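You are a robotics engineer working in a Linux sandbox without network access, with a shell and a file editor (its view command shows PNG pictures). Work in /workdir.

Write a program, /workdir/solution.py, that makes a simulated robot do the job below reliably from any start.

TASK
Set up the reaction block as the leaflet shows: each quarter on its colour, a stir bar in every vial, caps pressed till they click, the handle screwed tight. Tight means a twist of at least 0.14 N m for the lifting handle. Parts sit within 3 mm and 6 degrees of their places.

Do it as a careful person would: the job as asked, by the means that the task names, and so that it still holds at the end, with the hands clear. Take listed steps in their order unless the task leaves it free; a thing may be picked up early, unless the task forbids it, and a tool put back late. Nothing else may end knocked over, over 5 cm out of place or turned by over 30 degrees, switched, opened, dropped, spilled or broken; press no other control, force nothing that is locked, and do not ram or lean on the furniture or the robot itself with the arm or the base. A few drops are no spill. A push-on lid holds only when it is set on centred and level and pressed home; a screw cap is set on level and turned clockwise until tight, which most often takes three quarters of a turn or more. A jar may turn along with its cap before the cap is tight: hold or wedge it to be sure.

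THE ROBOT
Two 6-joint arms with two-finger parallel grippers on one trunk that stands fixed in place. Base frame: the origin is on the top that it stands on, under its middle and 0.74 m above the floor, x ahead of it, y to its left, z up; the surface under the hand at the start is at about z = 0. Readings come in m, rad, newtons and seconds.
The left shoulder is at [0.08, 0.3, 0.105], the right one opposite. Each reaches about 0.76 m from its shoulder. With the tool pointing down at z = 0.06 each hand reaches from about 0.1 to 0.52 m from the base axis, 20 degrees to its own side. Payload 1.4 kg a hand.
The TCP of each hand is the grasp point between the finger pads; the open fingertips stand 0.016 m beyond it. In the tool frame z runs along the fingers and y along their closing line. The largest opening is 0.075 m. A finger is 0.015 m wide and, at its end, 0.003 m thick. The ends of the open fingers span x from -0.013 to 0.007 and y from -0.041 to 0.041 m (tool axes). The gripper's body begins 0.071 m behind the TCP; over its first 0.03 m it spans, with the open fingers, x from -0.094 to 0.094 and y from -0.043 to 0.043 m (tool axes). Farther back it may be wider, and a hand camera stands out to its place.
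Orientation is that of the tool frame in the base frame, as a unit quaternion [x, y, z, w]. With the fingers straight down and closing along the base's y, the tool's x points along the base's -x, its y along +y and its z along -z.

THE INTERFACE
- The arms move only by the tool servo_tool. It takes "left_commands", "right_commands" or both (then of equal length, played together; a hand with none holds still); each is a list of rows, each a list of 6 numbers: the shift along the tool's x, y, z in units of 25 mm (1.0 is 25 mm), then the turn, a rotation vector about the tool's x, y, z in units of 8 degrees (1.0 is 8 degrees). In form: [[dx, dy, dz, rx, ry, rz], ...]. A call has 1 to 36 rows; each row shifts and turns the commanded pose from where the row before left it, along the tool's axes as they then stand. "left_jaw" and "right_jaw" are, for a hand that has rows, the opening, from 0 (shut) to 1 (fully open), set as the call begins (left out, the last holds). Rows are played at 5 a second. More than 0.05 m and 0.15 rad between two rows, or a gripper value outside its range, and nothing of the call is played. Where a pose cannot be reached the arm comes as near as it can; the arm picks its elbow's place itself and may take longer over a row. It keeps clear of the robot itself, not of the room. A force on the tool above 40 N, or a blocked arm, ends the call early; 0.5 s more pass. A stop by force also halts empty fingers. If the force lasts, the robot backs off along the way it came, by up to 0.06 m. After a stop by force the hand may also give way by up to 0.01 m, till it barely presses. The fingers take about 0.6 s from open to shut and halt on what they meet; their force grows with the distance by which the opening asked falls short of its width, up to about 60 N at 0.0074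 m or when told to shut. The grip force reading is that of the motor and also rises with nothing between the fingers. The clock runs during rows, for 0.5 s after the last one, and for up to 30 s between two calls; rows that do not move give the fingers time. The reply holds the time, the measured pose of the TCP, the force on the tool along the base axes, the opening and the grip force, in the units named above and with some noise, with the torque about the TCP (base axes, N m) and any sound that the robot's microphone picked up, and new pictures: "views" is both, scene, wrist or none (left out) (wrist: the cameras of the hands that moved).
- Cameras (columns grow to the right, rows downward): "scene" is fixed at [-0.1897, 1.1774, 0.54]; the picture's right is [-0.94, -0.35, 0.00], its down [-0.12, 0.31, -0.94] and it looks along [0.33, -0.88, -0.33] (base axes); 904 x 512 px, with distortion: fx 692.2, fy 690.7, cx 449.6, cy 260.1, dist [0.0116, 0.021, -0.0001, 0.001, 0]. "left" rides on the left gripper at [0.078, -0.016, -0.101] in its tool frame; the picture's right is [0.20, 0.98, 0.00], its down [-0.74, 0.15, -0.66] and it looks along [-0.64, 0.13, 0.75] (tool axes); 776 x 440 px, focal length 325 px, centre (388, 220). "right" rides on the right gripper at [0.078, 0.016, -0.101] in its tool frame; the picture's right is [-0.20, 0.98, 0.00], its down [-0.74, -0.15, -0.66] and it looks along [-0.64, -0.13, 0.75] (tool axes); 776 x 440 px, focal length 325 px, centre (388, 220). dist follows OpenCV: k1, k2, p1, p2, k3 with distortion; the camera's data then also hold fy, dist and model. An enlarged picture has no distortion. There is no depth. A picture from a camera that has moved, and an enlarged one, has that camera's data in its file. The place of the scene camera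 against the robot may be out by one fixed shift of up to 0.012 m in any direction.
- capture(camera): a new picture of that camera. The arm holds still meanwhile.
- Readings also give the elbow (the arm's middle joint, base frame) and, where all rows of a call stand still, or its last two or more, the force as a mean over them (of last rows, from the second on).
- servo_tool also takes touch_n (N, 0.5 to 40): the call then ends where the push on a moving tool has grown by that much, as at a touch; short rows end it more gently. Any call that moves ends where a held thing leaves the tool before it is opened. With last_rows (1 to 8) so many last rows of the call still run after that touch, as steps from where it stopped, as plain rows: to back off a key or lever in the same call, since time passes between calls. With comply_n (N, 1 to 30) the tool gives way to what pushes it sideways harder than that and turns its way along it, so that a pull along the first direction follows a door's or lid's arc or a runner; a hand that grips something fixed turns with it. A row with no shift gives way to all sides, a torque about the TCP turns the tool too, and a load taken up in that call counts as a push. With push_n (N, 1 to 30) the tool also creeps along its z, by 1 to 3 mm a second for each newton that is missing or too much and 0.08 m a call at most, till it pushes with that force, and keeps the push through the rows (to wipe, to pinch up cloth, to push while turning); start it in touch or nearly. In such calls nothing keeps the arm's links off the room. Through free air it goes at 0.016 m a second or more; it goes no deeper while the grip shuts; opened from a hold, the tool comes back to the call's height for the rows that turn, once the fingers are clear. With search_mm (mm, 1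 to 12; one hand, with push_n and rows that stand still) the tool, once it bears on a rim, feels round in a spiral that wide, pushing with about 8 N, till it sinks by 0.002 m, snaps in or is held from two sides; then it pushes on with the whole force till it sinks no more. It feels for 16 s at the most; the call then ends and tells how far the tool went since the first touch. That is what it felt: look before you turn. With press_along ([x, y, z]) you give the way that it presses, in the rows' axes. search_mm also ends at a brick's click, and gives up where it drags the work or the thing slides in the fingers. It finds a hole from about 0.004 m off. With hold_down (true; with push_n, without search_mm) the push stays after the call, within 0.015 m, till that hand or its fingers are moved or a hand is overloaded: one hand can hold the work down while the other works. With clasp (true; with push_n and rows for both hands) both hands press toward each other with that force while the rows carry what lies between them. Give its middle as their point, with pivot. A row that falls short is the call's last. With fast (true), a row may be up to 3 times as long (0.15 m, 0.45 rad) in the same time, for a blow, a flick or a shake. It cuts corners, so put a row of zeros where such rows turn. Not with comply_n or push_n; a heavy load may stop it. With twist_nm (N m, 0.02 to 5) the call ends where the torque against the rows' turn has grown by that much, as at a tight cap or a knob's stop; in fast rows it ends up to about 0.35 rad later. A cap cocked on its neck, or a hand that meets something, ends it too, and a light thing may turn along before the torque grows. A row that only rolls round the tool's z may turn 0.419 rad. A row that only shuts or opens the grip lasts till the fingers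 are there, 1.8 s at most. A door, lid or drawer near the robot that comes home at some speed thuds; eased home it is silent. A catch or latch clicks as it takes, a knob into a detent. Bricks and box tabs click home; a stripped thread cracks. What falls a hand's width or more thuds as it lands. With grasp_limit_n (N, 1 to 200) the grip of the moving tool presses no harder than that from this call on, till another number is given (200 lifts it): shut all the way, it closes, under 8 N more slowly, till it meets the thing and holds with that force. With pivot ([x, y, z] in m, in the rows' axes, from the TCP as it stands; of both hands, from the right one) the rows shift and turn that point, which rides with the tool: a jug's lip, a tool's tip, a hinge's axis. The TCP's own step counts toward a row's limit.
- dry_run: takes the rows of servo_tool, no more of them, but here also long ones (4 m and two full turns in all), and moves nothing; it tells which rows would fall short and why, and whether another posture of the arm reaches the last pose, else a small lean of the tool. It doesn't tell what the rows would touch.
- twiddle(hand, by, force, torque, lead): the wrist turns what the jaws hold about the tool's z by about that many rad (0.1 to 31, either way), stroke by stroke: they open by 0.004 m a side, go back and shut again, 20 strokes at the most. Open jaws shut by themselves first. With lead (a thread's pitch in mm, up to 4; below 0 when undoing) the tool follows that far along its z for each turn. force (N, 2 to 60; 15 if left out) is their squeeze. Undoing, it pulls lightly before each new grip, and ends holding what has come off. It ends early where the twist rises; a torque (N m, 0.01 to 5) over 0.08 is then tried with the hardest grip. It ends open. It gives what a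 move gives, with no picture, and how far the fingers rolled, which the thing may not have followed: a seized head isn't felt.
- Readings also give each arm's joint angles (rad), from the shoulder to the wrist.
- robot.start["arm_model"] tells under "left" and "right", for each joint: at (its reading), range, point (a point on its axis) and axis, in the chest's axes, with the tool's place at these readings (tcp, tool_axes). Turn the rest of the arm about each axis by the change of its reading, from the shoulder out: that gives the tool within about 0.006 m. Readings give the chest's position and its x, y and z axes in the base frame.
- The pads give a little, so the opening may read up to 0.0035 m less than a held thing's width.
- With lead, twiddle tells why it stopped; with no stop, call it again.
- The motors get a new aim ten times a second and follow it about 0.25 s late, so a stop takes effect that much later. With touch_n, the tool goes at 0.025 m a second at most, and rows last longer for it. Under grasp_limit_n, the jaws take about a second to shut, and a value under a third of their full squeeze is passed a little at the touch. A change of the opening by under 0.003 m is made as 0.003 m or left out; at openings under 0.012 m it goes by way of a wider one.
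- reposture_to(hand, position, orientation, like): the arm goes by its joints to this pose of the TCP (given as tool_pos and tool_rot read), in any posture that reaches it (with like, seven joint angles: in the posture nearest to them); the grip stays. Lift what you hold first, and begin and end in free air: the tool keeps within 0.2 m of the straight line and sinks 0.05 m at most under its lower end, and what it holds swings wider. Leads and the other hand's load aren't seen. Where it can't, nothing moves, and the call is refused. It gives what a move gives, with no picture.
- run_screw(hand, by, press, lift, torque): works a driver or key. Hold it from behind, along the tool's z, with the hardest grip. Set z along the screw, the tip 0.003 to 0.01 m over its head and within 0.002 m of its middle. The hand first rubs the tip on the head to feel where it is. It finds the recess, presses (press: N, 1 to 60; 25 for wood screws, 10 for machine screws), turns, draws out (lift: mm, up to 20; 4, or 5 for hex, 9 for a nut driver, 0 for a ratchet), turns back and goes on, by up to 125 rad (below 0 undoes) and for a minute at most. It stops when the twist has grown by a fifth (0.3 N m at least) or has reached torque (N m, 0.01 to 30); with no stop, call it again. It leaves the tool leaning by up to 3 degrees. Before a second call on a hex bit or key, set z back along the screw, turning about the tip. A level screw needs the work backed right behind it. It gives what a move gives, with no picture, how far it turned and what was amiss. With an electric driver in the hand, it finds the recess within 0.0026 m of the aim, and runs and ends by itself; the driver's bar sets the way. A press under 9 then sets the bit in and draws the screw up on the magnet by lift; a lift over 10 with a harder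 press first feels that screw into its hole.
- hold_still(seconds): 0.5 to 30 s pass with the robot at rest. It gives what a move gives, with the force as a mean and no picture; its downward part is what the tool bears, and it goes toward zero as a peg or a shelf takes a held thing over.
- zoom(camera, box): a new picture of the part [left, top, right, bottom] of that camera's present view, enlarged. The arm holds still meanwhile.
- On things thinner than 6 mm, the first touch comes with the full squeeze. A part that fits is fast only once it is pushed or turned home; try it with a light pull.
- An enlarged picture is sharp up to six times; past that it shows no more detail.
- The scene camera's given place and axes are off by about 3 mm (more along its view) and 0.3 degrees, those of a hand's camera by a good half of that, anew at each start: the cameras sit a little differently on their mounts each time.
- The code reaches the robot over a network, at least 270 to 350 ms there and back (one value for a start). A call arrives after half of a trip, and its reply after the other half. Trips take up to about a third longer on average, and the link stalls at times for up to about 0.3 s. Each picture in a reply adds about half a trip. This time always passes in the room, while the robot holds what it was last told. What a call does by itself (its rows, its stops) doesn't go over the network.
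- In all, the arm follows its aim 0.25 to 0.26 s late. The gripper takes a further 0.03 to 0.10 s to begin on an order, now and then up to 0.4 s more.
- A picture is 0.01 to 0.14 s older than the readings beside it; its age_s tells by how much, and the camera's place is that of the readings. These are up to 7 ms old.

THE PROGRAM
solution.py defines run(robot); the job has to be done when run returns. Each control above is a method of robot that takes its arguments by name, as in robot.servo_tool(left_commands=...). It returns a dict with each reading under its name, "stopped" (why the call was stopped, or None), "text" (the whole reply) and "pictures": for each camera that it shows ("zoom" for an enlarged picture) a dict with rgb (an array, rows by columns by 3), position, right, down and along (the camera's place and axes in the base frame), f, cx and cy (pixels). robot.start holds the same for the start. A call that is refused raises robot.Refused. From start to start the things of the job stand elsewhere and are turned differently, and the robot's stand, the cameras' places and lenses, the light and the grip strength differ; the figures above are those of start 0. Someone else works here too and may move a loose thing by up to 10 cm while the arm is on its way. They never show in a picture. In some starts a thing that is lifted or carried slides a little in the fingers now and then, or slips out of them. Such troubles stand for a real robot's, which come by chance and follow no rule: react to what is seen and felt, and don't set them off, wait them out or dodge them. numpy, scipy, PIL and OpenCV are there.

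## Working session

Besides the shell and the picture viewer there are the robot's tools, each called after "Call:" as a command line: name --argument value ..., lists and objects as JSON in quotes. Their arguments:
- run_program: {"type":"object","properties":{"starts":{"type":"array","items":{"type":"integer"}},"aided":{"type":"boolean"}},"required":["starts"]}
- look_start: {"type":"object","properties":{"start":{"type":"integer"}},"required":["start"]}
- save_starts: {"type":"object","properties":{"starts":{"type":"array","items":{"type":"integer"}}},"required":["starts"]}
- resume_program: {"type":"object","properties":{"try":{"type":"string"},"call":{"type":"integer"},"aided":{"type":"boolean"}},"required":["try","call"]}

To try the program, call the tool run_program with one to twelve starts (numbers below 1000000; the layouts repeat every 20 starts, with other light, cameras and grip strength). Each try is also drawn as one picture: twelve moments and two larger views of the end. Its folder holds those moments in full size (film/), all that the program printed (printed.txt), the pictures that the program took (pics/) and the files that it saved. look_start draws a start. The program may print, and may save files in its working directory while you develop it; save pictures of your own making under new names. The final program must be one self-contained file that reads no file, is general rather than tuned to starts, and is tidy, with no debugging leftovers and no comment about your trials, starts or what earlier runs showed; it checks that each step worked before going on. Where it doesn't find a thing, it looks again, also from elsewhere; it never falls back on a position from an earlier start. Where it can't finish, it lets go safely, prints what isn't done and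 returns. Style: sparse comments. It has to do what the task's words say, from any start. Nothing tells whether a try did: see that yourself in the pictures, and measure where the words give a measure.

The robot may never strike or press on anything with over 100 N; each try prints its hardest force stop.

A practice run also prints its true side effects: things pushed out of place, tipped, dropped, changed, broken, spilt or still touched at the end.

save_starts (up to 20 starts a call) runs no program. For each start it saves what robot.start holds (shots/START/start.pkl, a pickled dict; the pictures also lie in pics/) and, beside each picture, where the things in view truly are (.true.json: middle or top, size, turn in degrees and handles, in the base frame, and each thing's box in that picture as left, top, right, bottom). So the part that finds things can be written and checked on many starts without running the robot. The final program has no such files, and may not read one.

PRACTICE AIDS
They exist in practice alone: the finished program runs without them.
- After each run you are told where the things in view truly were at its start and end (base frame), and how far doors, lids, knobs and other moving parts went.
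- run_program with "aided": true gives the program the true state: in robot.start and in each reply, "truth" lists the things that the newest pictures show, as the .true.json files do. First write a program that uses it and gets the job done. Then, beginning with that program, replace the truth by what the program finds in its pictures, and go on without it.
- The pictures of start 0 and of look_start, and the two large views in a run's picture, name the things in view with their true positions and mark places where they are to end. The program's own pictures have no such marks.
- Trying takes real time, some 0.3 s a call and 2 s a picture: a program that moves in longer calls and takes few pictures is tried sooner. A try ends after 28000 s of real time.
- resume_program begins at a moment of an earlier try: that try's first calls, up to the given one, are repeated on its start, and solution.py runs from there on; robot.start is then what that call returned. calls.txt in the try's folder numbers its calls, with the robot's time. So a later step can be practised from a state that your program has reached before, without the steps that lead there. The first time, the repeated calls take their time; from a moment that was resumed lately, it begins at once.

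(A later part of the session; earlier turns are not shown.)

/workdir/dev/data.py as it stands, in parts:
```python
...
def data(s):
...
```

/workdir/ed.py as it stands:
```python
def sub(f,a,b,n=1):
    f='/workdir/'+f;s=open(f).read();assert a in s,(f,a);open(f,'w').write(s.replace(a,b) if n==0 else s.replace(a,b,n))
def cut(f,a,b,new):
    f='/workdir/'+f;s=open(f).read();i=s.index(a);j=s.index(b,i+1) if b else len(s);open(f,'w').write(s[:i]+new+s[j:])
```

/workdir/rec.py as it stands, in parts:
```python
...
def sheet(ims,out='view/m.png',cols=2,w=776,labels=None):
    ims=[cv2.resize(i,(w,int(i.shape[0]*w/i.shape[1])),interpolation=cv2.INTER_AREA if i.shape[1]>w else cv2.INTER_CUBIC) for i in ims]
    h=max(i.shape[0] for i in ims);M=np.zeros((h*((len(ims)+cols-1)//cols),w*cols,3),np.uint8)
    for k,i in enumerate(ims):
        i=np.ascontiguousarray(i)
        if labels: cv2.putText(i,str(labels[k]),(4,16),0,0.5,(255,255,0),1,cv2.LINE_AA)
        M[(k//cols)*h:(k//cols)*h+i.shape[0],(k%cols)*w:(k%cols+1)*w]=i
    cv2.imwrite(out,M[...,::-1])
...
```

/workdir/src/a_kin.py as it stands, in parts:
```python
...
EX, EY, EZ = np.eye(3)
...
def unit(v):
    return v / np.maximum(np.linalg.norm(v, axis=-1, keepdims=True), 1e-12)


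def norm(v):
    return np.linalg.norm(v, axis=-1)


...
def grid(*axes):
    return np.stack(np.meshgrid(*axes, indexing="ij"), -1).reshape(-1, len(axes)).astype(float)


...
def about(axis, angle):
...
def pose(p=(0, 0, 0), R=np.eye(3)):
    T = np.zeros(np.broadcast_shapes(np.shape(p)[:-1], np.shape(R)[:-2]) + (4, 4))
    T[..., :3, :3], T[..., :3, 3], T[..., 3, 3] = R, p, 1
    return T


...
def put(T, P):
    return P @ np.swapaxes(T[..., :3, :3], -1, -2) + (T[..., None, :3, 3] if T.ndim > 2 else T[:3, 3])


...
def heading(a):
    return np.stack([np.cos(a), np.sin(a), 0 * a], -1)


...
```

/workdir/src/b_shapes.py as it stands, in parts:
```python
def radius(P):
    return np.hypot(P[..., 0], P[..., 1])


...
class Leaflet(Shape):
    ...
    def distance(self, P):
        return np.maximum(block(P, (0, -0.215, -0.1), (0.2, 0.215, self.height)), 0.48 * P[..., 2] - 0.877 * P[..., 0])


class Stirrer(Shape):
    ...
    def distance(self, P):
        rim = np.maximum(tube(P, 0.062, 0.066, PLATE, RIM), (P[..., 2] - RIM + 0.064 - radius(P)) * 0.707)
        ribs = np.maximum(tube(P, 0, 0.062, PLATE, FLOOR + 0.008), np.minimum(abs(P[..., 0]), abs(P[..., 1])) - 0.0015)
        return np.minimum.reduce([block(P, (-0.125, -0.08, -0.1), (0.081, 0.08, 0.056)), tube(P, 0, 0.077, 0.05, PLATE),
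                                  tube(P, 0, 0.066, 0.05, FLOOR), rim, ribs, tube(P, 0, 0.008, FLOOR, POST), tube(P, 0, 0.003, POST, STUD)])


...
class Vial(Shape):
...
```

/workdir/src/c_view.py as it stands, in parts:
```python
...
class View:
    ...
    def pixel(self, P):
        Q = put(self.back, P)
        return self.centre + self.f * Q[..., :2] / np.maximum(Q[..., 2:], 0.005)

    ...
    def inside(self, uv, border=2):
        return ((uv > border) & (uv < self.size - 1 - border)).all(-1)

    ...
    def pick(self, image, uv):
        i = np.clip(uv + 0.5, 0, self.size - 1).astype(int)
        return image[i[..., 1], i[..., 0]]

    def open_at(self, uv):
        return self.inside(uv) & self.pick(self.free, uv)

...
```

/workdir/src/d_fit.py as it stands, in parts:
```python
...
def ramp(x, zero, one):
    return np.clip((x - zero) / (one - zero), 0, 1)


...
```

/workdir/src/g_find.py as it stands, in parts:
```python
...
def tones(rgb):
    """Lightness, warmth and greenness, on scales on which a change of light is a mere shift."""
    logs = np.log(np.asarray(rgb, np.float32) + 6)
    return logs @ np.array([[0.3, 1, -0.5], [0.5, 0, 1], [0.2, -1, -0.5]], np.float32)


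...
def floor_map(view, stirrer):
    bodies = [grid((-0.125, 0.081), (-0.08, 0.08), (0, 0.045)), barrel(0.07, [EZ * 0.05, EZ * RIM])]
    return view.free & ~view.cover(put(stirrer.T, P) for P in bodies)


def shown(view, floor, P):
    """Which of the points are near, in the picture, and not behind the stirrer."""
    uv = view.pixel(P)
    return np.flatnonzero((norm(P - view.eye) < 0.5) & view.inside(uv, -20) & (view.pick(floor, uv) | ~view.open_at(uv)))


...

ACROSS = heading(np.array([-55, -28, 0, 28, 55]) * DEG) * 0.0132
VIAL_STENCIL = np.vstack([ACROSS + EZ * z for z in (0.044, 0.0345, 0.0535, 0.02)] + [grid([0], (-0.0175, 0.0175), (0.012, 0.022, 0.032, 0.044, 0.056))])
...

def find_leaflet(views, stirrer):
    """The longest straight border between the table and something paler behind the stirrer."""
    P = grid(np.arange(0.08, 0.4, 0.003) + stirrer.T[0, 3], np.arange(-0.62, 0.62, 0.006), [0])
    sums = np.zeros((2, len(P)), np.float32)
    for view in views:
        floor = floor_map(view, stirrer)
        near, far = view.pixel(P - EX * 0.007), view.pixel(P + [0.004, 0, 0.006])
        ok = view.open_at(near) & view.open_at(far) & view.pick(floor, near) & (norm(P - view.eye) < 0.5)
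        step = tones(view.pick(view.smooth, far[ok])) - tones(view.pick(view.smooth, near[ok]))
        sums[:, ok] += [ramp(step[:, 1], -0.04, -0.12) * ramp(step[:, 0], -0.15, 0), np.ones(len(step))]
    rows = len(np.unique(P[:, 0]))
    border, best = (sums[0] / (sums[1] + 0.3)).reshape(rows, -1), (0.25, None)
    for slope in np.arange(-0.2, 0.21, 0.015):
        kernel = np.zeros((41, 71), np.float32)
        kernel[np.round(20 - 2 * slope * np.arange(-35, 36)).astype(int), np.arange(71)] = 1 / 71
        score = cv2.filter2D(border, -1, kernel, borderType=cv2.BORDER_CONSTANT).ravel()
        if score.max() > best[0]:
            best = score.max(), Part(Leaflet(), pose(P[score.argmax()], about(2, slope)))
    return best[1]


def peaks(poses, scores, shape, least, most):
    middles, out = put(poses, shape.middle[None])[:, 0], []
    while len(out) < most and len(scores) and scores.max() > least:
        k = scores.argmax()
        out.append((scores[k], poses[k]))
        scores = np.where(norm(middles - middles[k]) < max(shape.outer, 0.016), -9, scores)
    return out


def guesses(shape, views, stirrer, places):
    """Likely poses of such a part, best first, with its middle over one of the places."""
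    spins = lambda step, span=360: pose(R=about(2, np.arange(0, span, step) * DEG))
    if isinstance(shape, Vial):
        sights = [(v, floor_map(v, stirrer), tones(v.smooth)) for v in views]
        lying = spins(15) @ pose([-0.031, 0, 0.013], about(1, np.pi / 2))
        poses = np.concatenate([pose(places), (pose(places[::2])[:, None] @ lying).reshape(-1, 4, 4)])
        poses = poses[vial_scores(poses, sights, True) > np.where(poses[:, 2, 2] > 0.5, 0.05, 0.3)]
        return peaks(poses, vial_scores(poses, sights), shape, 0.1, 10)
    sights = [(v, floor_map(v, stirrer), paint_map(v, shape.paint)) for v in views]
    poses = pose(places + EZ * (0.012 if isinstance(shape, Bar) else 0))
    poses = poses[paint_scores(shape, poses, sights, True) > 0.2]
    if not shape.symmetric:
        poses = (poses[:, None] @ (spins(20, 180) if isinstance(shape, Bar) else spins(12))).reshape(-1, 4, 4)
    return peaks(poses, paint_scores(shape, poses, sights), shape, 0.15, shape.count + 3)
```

View /workdir/view/m.png

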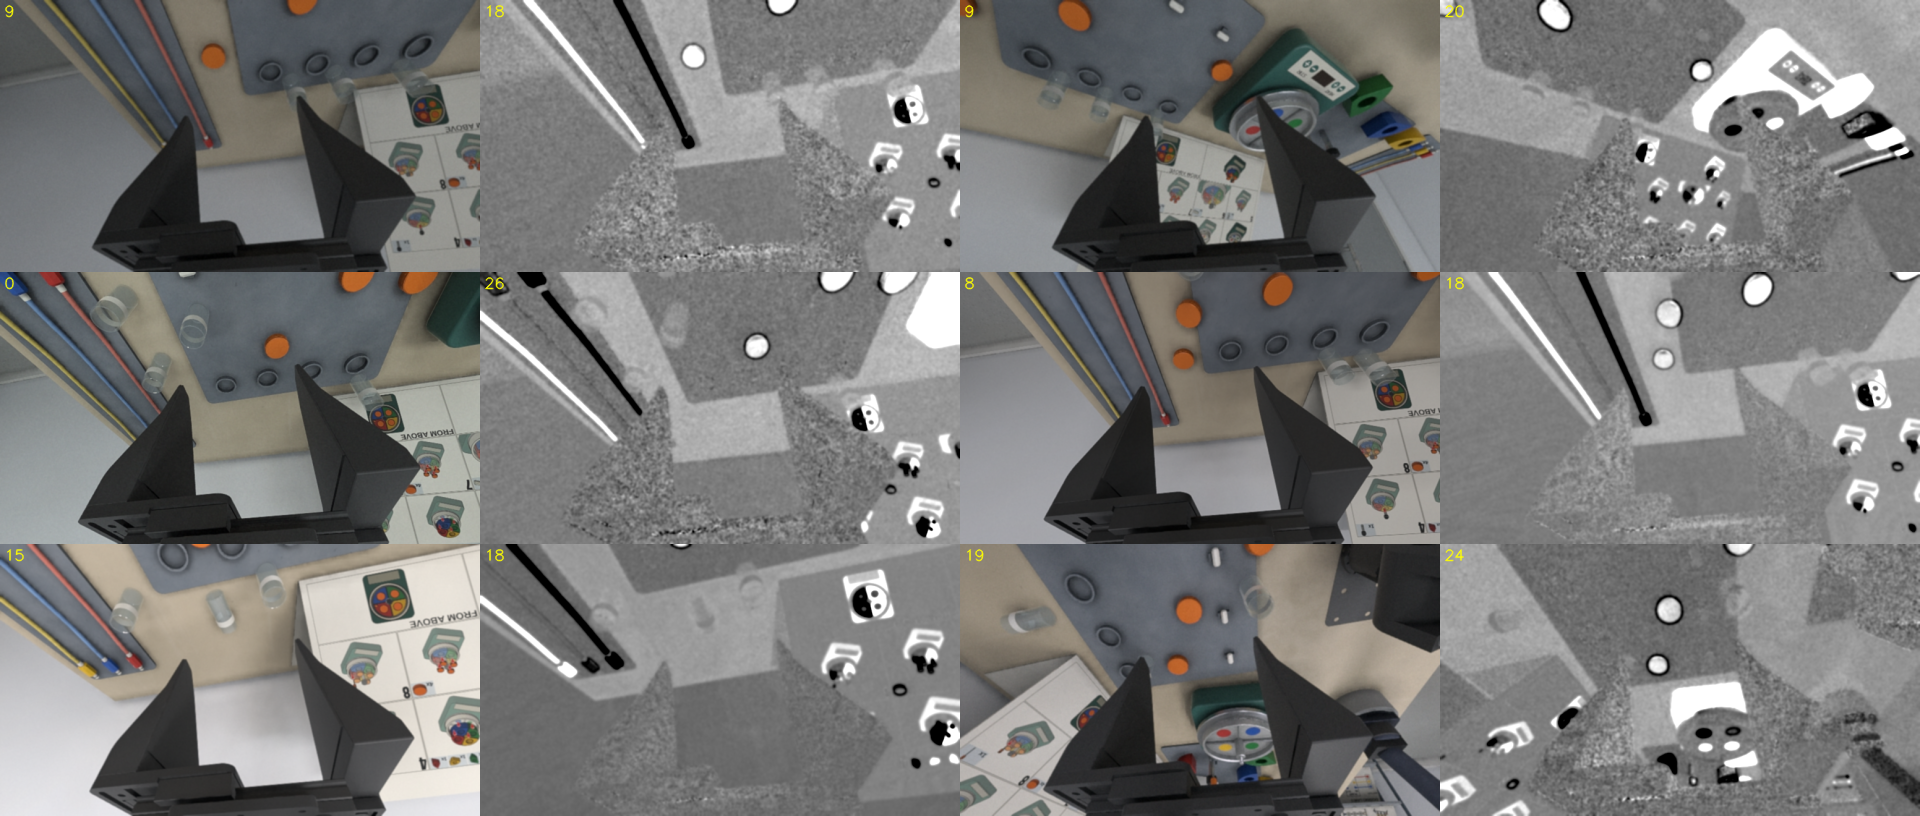

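```bash
cd /workdir && cat > dev/green.py <<'E'
from data import *
ims=[];lab=[]
for s,n in [(9,18),(9,20),(0,26),(8,18),(15,18),(19,24)]:
    c,truth,G=data(s);v=[v for v in c.views if v.n==n][0]
    t=tones(cv2.GaussianBlur(v.smooth.astype(np.float32),(0,0),1.5))
    X=t[v.free][::7];X=X[(abs(X[:,1])<.45)&(abs(X[:,2])<.1)&(X[:,0]>4)];A=np.c_[X[:,1],X[:,0]-4.8,np.ones(len(X))];w=np.ones(len(X))
    for k in range(5):
        p=np.linalg.lstsq(A*w[:,None],X[:,2]*w,rcond=None)[0];w=1/np.sqrt(1+((A@p-X[:,2])/.005)**2)
    print(p.round(4).tolist())
    g=t[...,2]-p[0]*t[...,1]-p[1]*(t[...,0]-4.8)-p[2]
    ims+=[v.smooth,np.repeat(np.clip(100+g*3000,0,255).astype(np.uint8)[...,None],3,2)];lab+=[s,n]
sheet(ims,cols=4,w=480,labels=lab)
E
python3 dev/green.py
```

```text
[0.1398, -0.0178, 0.0108]
[0.1405, -0.0191, 0.0126]
[0.1428, -0.0085, 0.027]
[0.1398, -0.015, -0.0015]
[0.1384, -0.0129, 0.0035]
[0.1309, -0.0099, -0.0032]
```

View /workdir/view/m.png

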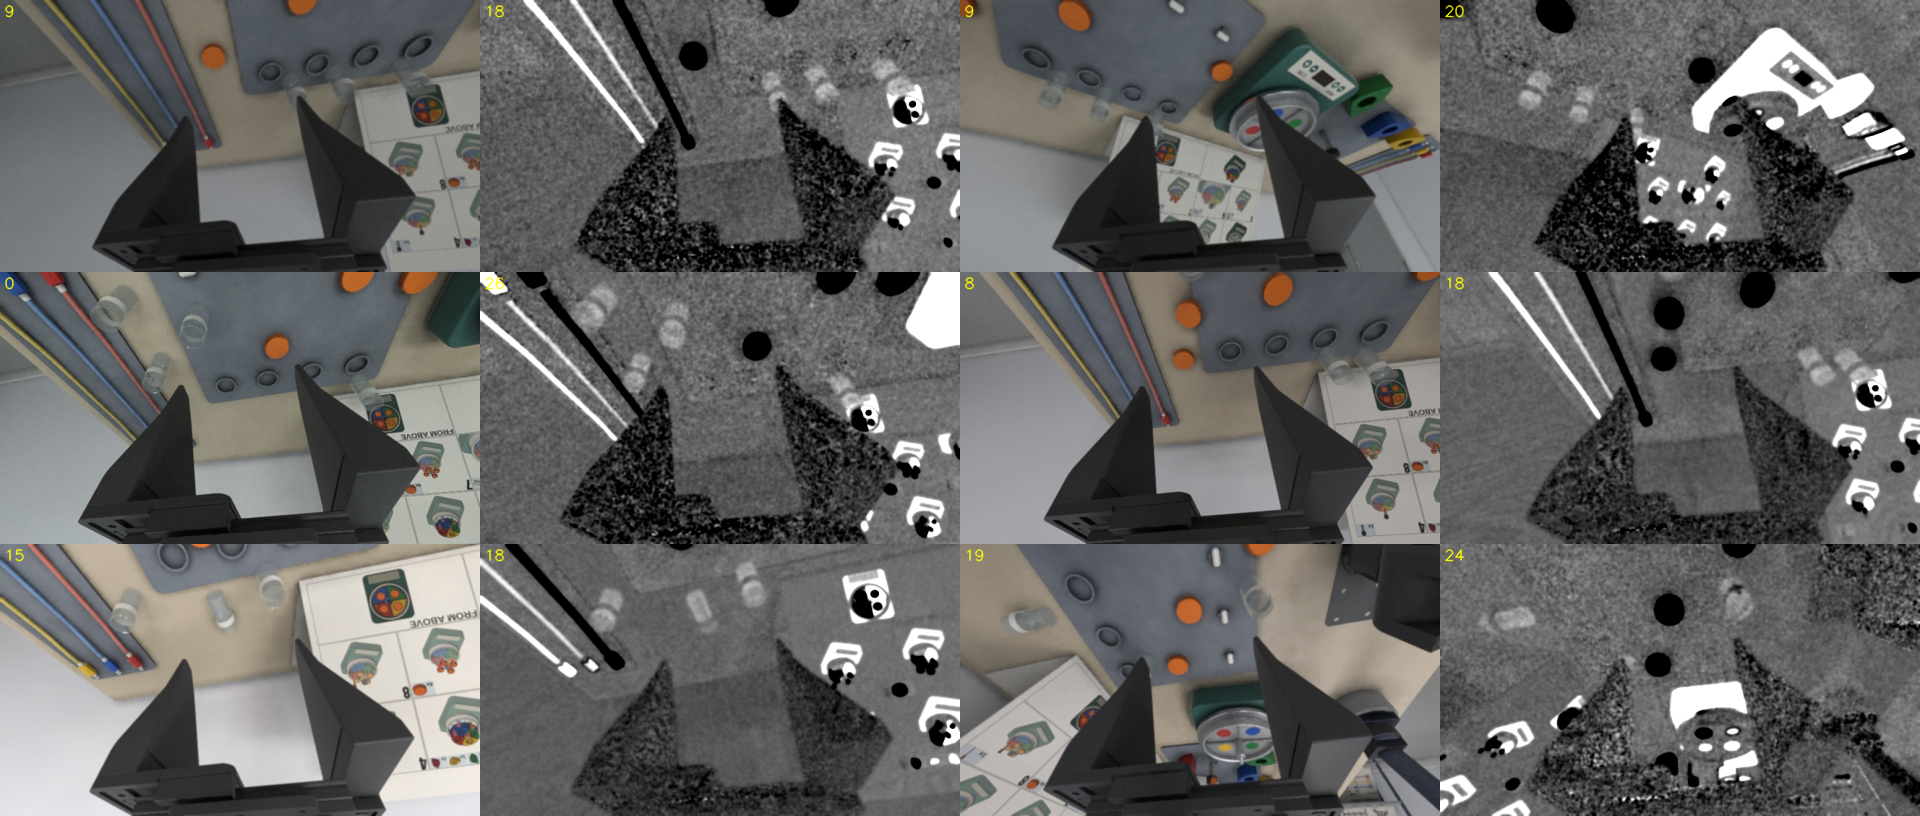

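```bash
cd /workdir && python3 - <<'E'
from ed import *
cut('src/g_find.py','ACROSS = ','def find_leaflet','''def glass_map(view):
    """Glass is a little greener than any blend of table, board and paper. Strong colours tell nothing."""
    light, warmth, green = np.moveaxis(tones(cv2.GaussianBlur(np.float32(view.smooth), (0, 0), view.f / 270)), -1, 0)
    green = green - 0.14 * warmth + 0.014 * light
    plain = view.free & (abs(warmth) < 0.5) & (light > 3.7)
    green -= np.median(green[plain]) if plain.any() else 0
    plain &= (green > -0.035) & (green < 0.075)
    coarse = np.uint8(np.where(plain, green, 0)[::4, ::4] * 1000 + 100.5)
    usual = cv2.resize(cv2.medianBlur(coarse, int(view.f / 12) | 1), light.shape[::-1]) / np.float32(1000) - 0.1
    known = cv2.erode(np.uint8(plain), np.ones((3, 3)))
    return np.stack([ramp(green - usual, 0.004, 0.022) * known, known, light], -1)


VIAL_BODY = grid([0], (-0.007, 0, 0.007), (0.005, 0.012, 0.019, 0.026, 0.06))
VIAL_BESIDE = np.vstack([grid([0], (-0.018, 0.018), (0.006, 0.018, 0.03, 0.044, 0.056)), grid([-0.015], (-0.006, 0.006), [0.068]),
                         grid([0.015], (-0.006, 0.006), [-0.006])])
VIAL_BAND = np.vstack([heading(np.array([-0.6, 0, 0.6])) * 0.0132 + EZ * z for z in (0.044, 0.033, 0.055)])


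def vial_scores(poses, sights, quick=False):
    sums = np.zeros((6, len(poses)))
    for view, floor, glass in sights:
        i = shown(view, floor, poses[:, :3, 3])
        way, axis = unit(view.eye - poses[i, :3, 3]), poses[i, :3, 2]
        side = unit(np.cross(axis, way))
        facing = pose(poses[i, :3, 3], np.stack([np.cross(side, axis), side, axis], -1))
        steep = (way * axis).sum(1)
        flipped = facing @ pose(R=about(2, np.pi * (steep < 0)))
        weight = (0.25 / norm(poses[i, :3, 3] - view.eye)) ** 2

        def read(frames, P):
            uv = view.pixel(put(frames, P))
            return view.pick(glass, uv) * view.inside(uv)[..., None]

        sums[:2, i] += weight * read(facing, VIAL_BODY[[4, 10]] if quick else VIAL_BODY)[..., :2].mean(1).T
        if not quick:
            sums[2:4, i] += weight * read(flipped, VIAL_BESIDE)[..., :2].mean(1).T
            band = read(facing, VIAL_BAND).reshape(-1, 3, 3, 3)
            step = band[:, :1, :, 2] - band[:, 1:, :, 2]
            weight = weight * band[..., 1].mean((1, 2)) ** 2 * (1 - steep ** 2)
            sums[4:, i] += weight * [np.clip(step.min(1) * 5, -0.5, 1).mean(1), np.ones(len(i))]
    return sums[0] / (sums[1] + 0.4) - sums[2] / (sums[3] + 0.1) + 0.4 * sums[4] / (sums[5] + 0.3)


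''')
cut('src/g_find.py','        sights = [(v, floor_map(v, stirrer), tones','    sights = [(v, floor_map(v, stirrer), paint_map','''        sights = [(v, floor_map(v, stirrer), glass_map(v)) for v in views]
        upright, lying = pose(places), spins(12) @ pose([-0.02, 0, 0.013], about(1, np.pi / 2))
        low = places[vial_scores(pose(places - 0.006 * EZ), sights, True) > 0.25]
        poses = np.concatenate([upright[vial_scores(upright, sights, True) > 0.25], (pose(low)[:, None] @ lying).reshape(-1, 4, 4)])
        poses = poses[vial_scores(poses, sights, True) > 0.25]
        return peaks(poses, vial_scores(poses, sights), shape, 0.15, 10)
''')
E
time python3 dev/find1.py glass
```

```text
 0 |gla 72 55 40 (39) (39) (38) (34) MISS 
 1 |gla 90 76 72 52 (44) (43) (42) 
 2 |gla 84 81 77 56 (52) (48) (47) 
 3 |gla 78 67 61 (42) (42) (41) (40) MISS 
 4 |gla 70 68 68 (44) (44) 42 (39) 
 5 |gla 68 65 51 47 (42) (40) (39) 
 6 |gla 63 59 40 (40) (38) (37) (37) MISS 
 7 |gla 68 68 67 66 (47) (41) (39) 
 8 |gla 78 67 56 (39) (38) (37) (36) MISS 
 9 |gla 86 75 69 66 (50) (49) (43) 
10 |gla 86 79 60 59 (50) (50) (47) 
11 |gla 91 83 73 (47) 45 (44) (43) 
12 |gla 79 78 61 61 (42) (41) (40) 
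13 |gla 85 72 69 56 (53) (50) (49) 
14 |gla 70 69 64 60 (50) (41) (39) 
15 |gla 84 78 77 69 (56) (47) (45) 
16 |gla 89 86 86 78 (56) (53) (52) 
17 |gla 80 75 69 (49) 47 (45) (40) 
18 |gla 76 67 49 (49) (46) (45) 42 
19 |gla 73 69 (51) (46) (45) (45) (41) MISS 
real	0m27.291s
user	0m26.431s
sys	0m0.640s
```

```bash
cd /workdir && cat > dev/find2.py <<'E'
from data import *
sh=Vial();ims=[];lab=[]
for s in map(int,sys.argv[1:]):
    c,truth,G=data(s);c.parts.append(find_leaflet(c.views,c.stirrer))
    places=grid(np.arange(.1,.64,.004),np.arange(-.58,.66,.004),[.004]);places=places[c.distance(places[:,None]+EZ*.01,floor=-1)>.005]
    g=guesses(sh,c.views,c.stirrer,places);T=[t for t in truth if 'glass' in t['name']]
    print(s,[(t['p'].round(2)[:2].tolist(),t['tilt']) for t in T])
    print('  ',' '.join('%.0f:%s%s'%(100*sc,put(P,sh.middle).round(2)[:2].tolist(),'L' if P[2,2]<.5 else 'U') for sc,P in g[:7]))
    for t in T:
        if min(radius(put(P,sh.middle)-t['p']) if sc>.5 else 9 for sc,P in g)>.02:
            vs=[v for v in c.views if v.open_at(v.pixel(t['p']))];vs.sort(key=lambda v:norm(v.eye-t['p']))
            for v in vs[:3]:
                u=v.pixel(t['p']);k=v.f/put(v.back,t['p'])[2]*.06;m=glass_map(v);m=np.uint8(np.stack([m[...,0]*255,m[...,0]*255,255*(1-m[...,1])],-1))
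                for im in (v.smooth,m): ims.append(cv2.warpAffine(im,np.array([[60/k,0,60-u[0]*60/k],[0,60/k,60-u[1]*60/k]]),(120,120),flags=cv2.INTER_CUBIC));lab.append('%d.%d'%(s,v.n))
sheet(ims,cols=12,w=120,labels=lab)
E
python3 dev/find2.py 0 3 4 6 8 11 18 19
```

```text
0 [([0.4, -0.12], 0), ([0.21, -0.43], 0), ([0.3, -0.43], 0), ([0.24, -0.35], 0)]
   72:[0.4, -0.12]U 55:[0.3, -0.43]U 40:[0.21, -0.43]U 39:[0.19, 0.55]L 39:[0.41, -0.12]L 38:[0.3, -0.43]L 34:[0.19, -0.56]L
3 [([0.15, -0.07], 90), ([0.29, -0.32], 0), ([0.44, -0.37], 90), ([0.31, -0.14], 0)]
   78:[0.43, -0.37]L 67:[0.3, -0.14]U 61:[0.14, -0.07]L 42:[0.24, -0.5]L 42:[0.44, -0.35]L 41:[0.32, -0.13]L 40:[0.24, 0.6]L
4 [([0.55, -0.27], 90), ([0.39, -0.34], 0), ([0.49, -0.32], 0), ([0.51, -0.41], 0)]
   70:[0.5, -0.4]U 68:[0.48, -0.32]U 68:[0.39, -0.34]U 44:[0.51, -0.41]L 44:[0.4, -0.35]L 42:[0.54, -0.27]L 39:[0.5, -0.32]L
6 [([0.46, -0.08], 0), ([0.26, -0.29], 0), ([0.25, -0.36], 0), ([0.39, -0.27], 0)]
   63:[0.39, -0.28]U 59:[0.46, -0.08]U 40:[0.26, -0.29]U 40:[0.13, -0.4]L 38:[0.38, 0.58]L 37:[0.4, -0.28]L 37:[0.34, 0.59]L
8 [([0.5, -0.05], 0), ([0.48, -0.11], 0), ([0.24, -0.34], 0), ([0.31, -0.3], 0)]
   78:[0.48, -0.11]U 67:[0.49, -0.05]U 56:[0.3, -0.29]U 39:[0.51, -0.06]L 38:[0.51, -0.04]L 37:[0.46, -0.1]L 36:[0.49, -0.12]L
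11 [([0.39, -0.11], 0), ([0.45, -0.39], 90), ([0.36, -0.29], 0), ([0.25, -0.39], 0)]
   91:[0.45, -0.38]L 83:[0.39, -0.11]U 73:[0.35, -0.29]U 47:[0.41, -0.11]L 45:[0.24, -0.38]U 44:[0.45, -0.36]L 43:[0.38, -0.1]L
18 [([0.5, 0.04], 0), ([0.31, -0.28], 0), ([0.25, -0.21], 0), ([0.49, -0.2], 0)]
   76:[0.49, -0.2]U 67:[0.5, 0.04]U 49:[0.31, -0.28]U 49:[0.51, 0.05]L 46:[0.5, -0.19]L 45:[0.51, -0.2]L 42:[0.24, -0.22]U
19 [([0.49, -0.31], 90), ([0.19, -0.28], 0), ([0.34, -0.48], 0), ([0.36, -0.2], 0)]
   73:[0.48, -0.3]L 69:[0.34, -0.48]U 51:[0.45, -0.31]L 46:[0.35, -0.49]L 45:[0.47, -0.3]U 45:[0.33, -0.46]L 41:[0.46, -0.31]L
```

View /workdir/view/m.png

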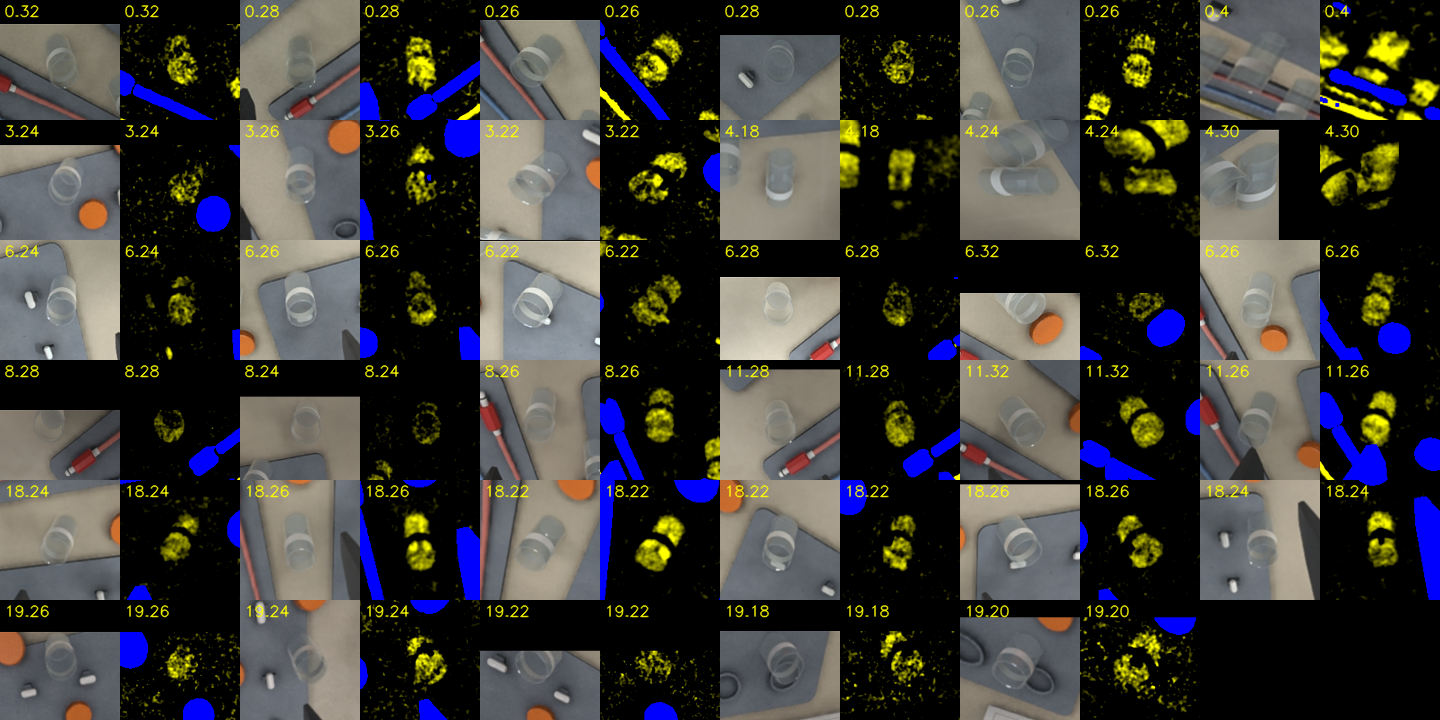

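```bash
cd /workdir && python3 - <<'E'
from ed import *
cut('src/g_find.py','VIAL_BODY = ','VIAL_BESIDE','''VIAL_BODY = np.vstack([heading(np.array([-0.6, 0, 0.6])) * 0.012 + EZ * z for z in (0.008, 0.016, 0.024, 0.032, 0.056)])
''')
sub('src/g_find.py','''        sums[:2, i] += weight * read(facing, VIAL_BODY[[4, 10]]''','''        sums[:2, i] += weight * read(facing, VIAL_BODY[[4, 10]]''')
sub('src/g_find.py','''        weight = (0.25 / norm(poses[i, :3, 3] - view.eye)) ** 2

''','''        weight = (0.25 / norm(poses[i, :3, 3] - view.eye)) ** 2 * ramp(abs(steep), 1, 0.8)

''')
sub('src/g_find.py','np.ones((3, 3)))\n    return np.stack([ramp(green - usual, 0.004, 0.022)','np.ones((5, 5)))\n    return np.stack([ramp(green - usual, 0.003, 0.018)')
sub('src/g_find.py','max(shape.outer, 0.016)','max(shape.outer, shape.bound, 0.016)')
sub('src/g_find.py','* (1 - steep ** 2)','')
E
time python3 dev/find1.py glass
```

```text
 0 |gla 90 87 56 (37) 37 (35) (33) 
 1 |gla 103 97 89 84 (42) (36) (35) 
 2 |gla 105 101 91 84 (39) (37) (37) 
 3 |gla 98 97 92 55 (43) (35) (35) 
 4 |gla 102 92 85 51 (41) (38) (36) 
 5 |gla 100 76 69 65 (48) (45) (36) 
 6 |gla 93 75 (48) (45) 40 (38) (37) MISS 
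 7 |gla 92 83 81 79 (39) (37) (36) 
 8 |gla 88 84 80 (50) 47 (35) (33) 
 9 |gla 96 84 84 83 (36) (35) (35) 
10 |gla 98 88 85 71 (53) (35) (34) 
11 |gla 107 106 99 69 (42) (33) (33) 
12 |gla 100 99 86 65 (39) (37) (36) 
13 |gla 104 98 84 77 (47) (42) (34) 
14 |gla 99 92 84 82 (41) (37) (37) 
15 |gla 100 97 97 89 (51) (38) (38) 
16 |gla 102 101 100 96 (50) (48) (38) 
17 |gla 104 93 90 78 (39) (38) (35) 
18 |gla 91 83 80 69 (30) (30) (29) 
19 |gla 91 86 (56) 52 48 (44) (34) 
real	0m34.196s
user	0m32.814s
sys	0m0.976s
```

```bash
cd /workdir && sed -i 's/sc>.5 else/sc>.6 else/' dev/find2.py && python3 dev/find2.py 0 6 8 19 5 10
```

```text
0 [([0.4, -0.12], 0), ([0.21, -0.43], 0), ([0.3, -0.43], 0), ([0.24, -0.35], 0)]
   90:[0.4, -0.12]U 87:[0.3, -0.43]U 56:[0.21, -0.43]U 37:[0.2, 0.53]L 37:[0.25, -0.36]L 35:[0.32, -0.45]L 33:[0.27, -0.53]L
6 [([0.46, -0.08], 0), ([0.26, -0.29], 0), ([0.25, -0.36], 0), ([0.39, -0.27], 0)]
   93:[0.39, -0.28]U 75:[0.46, -0.08]U 48:[0.52, -0.04]L 45:[0.14, -0.4]L 40:[0.24, -0.36]U 38:[0.39, 0.56]L 37:[0.35, -0.49]L
8 [([0.5, -0.05], 0), ([0.48, -0.11], 0), ([0.24, -0.34], 0), ([0.31, -0.3], 0)]
   88:[0.48, -0.11]U 84:[0.3, -0.3]U 80:[0.49, -0.05]U 50:[0.51, -0.0]L 47:[0.24, -0.34]U 35:[0.29, -0.44]L 33:[0.35, -0.44]L
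19 [([0.49, -0.31], 90), ([0.19, -0.28], 0), ([0.34, -0.48], 0), ([0.36, -0.2], 0)]
   91:[0.34, -0.48]U 86:[0.48, -0.31]L 56:[0.44, -0.31]L 52:[0.36, -0.2]U 48:[0.18, -0.27]L 44:[0.35, -0.5]L 34:[0.36, -0.58]L
5 [([0.56, -0.22], 90), ([0.36, -0.27], 0), ([0.41, -0.42], 0), ([0.27, -0.28], 0)]
   100:[0.36, -0.27]U 76:[0.27, -0.28]U 69:[0.54, -0.23]L 65:[0.4, -0.42]U 48:[0.51, -0.23]L 45:[0.54, -0.06]L 36:[0.36, 0.53]L
10 [([0.55, -0.12], 90), ([0.41, -0.28], 0), ([0.48, -0.03], 0), ([0.2, -0.22], 90)]
   98:[0.2, -0.22]L 88:[0.48, -0.02]U 85:[0.4, -0.28]U 71:[0.54, -0.12]L 53:[0.5, -0.13]L 35:[0.38, -0.39]L 34:[0.33, 0.66]L
```

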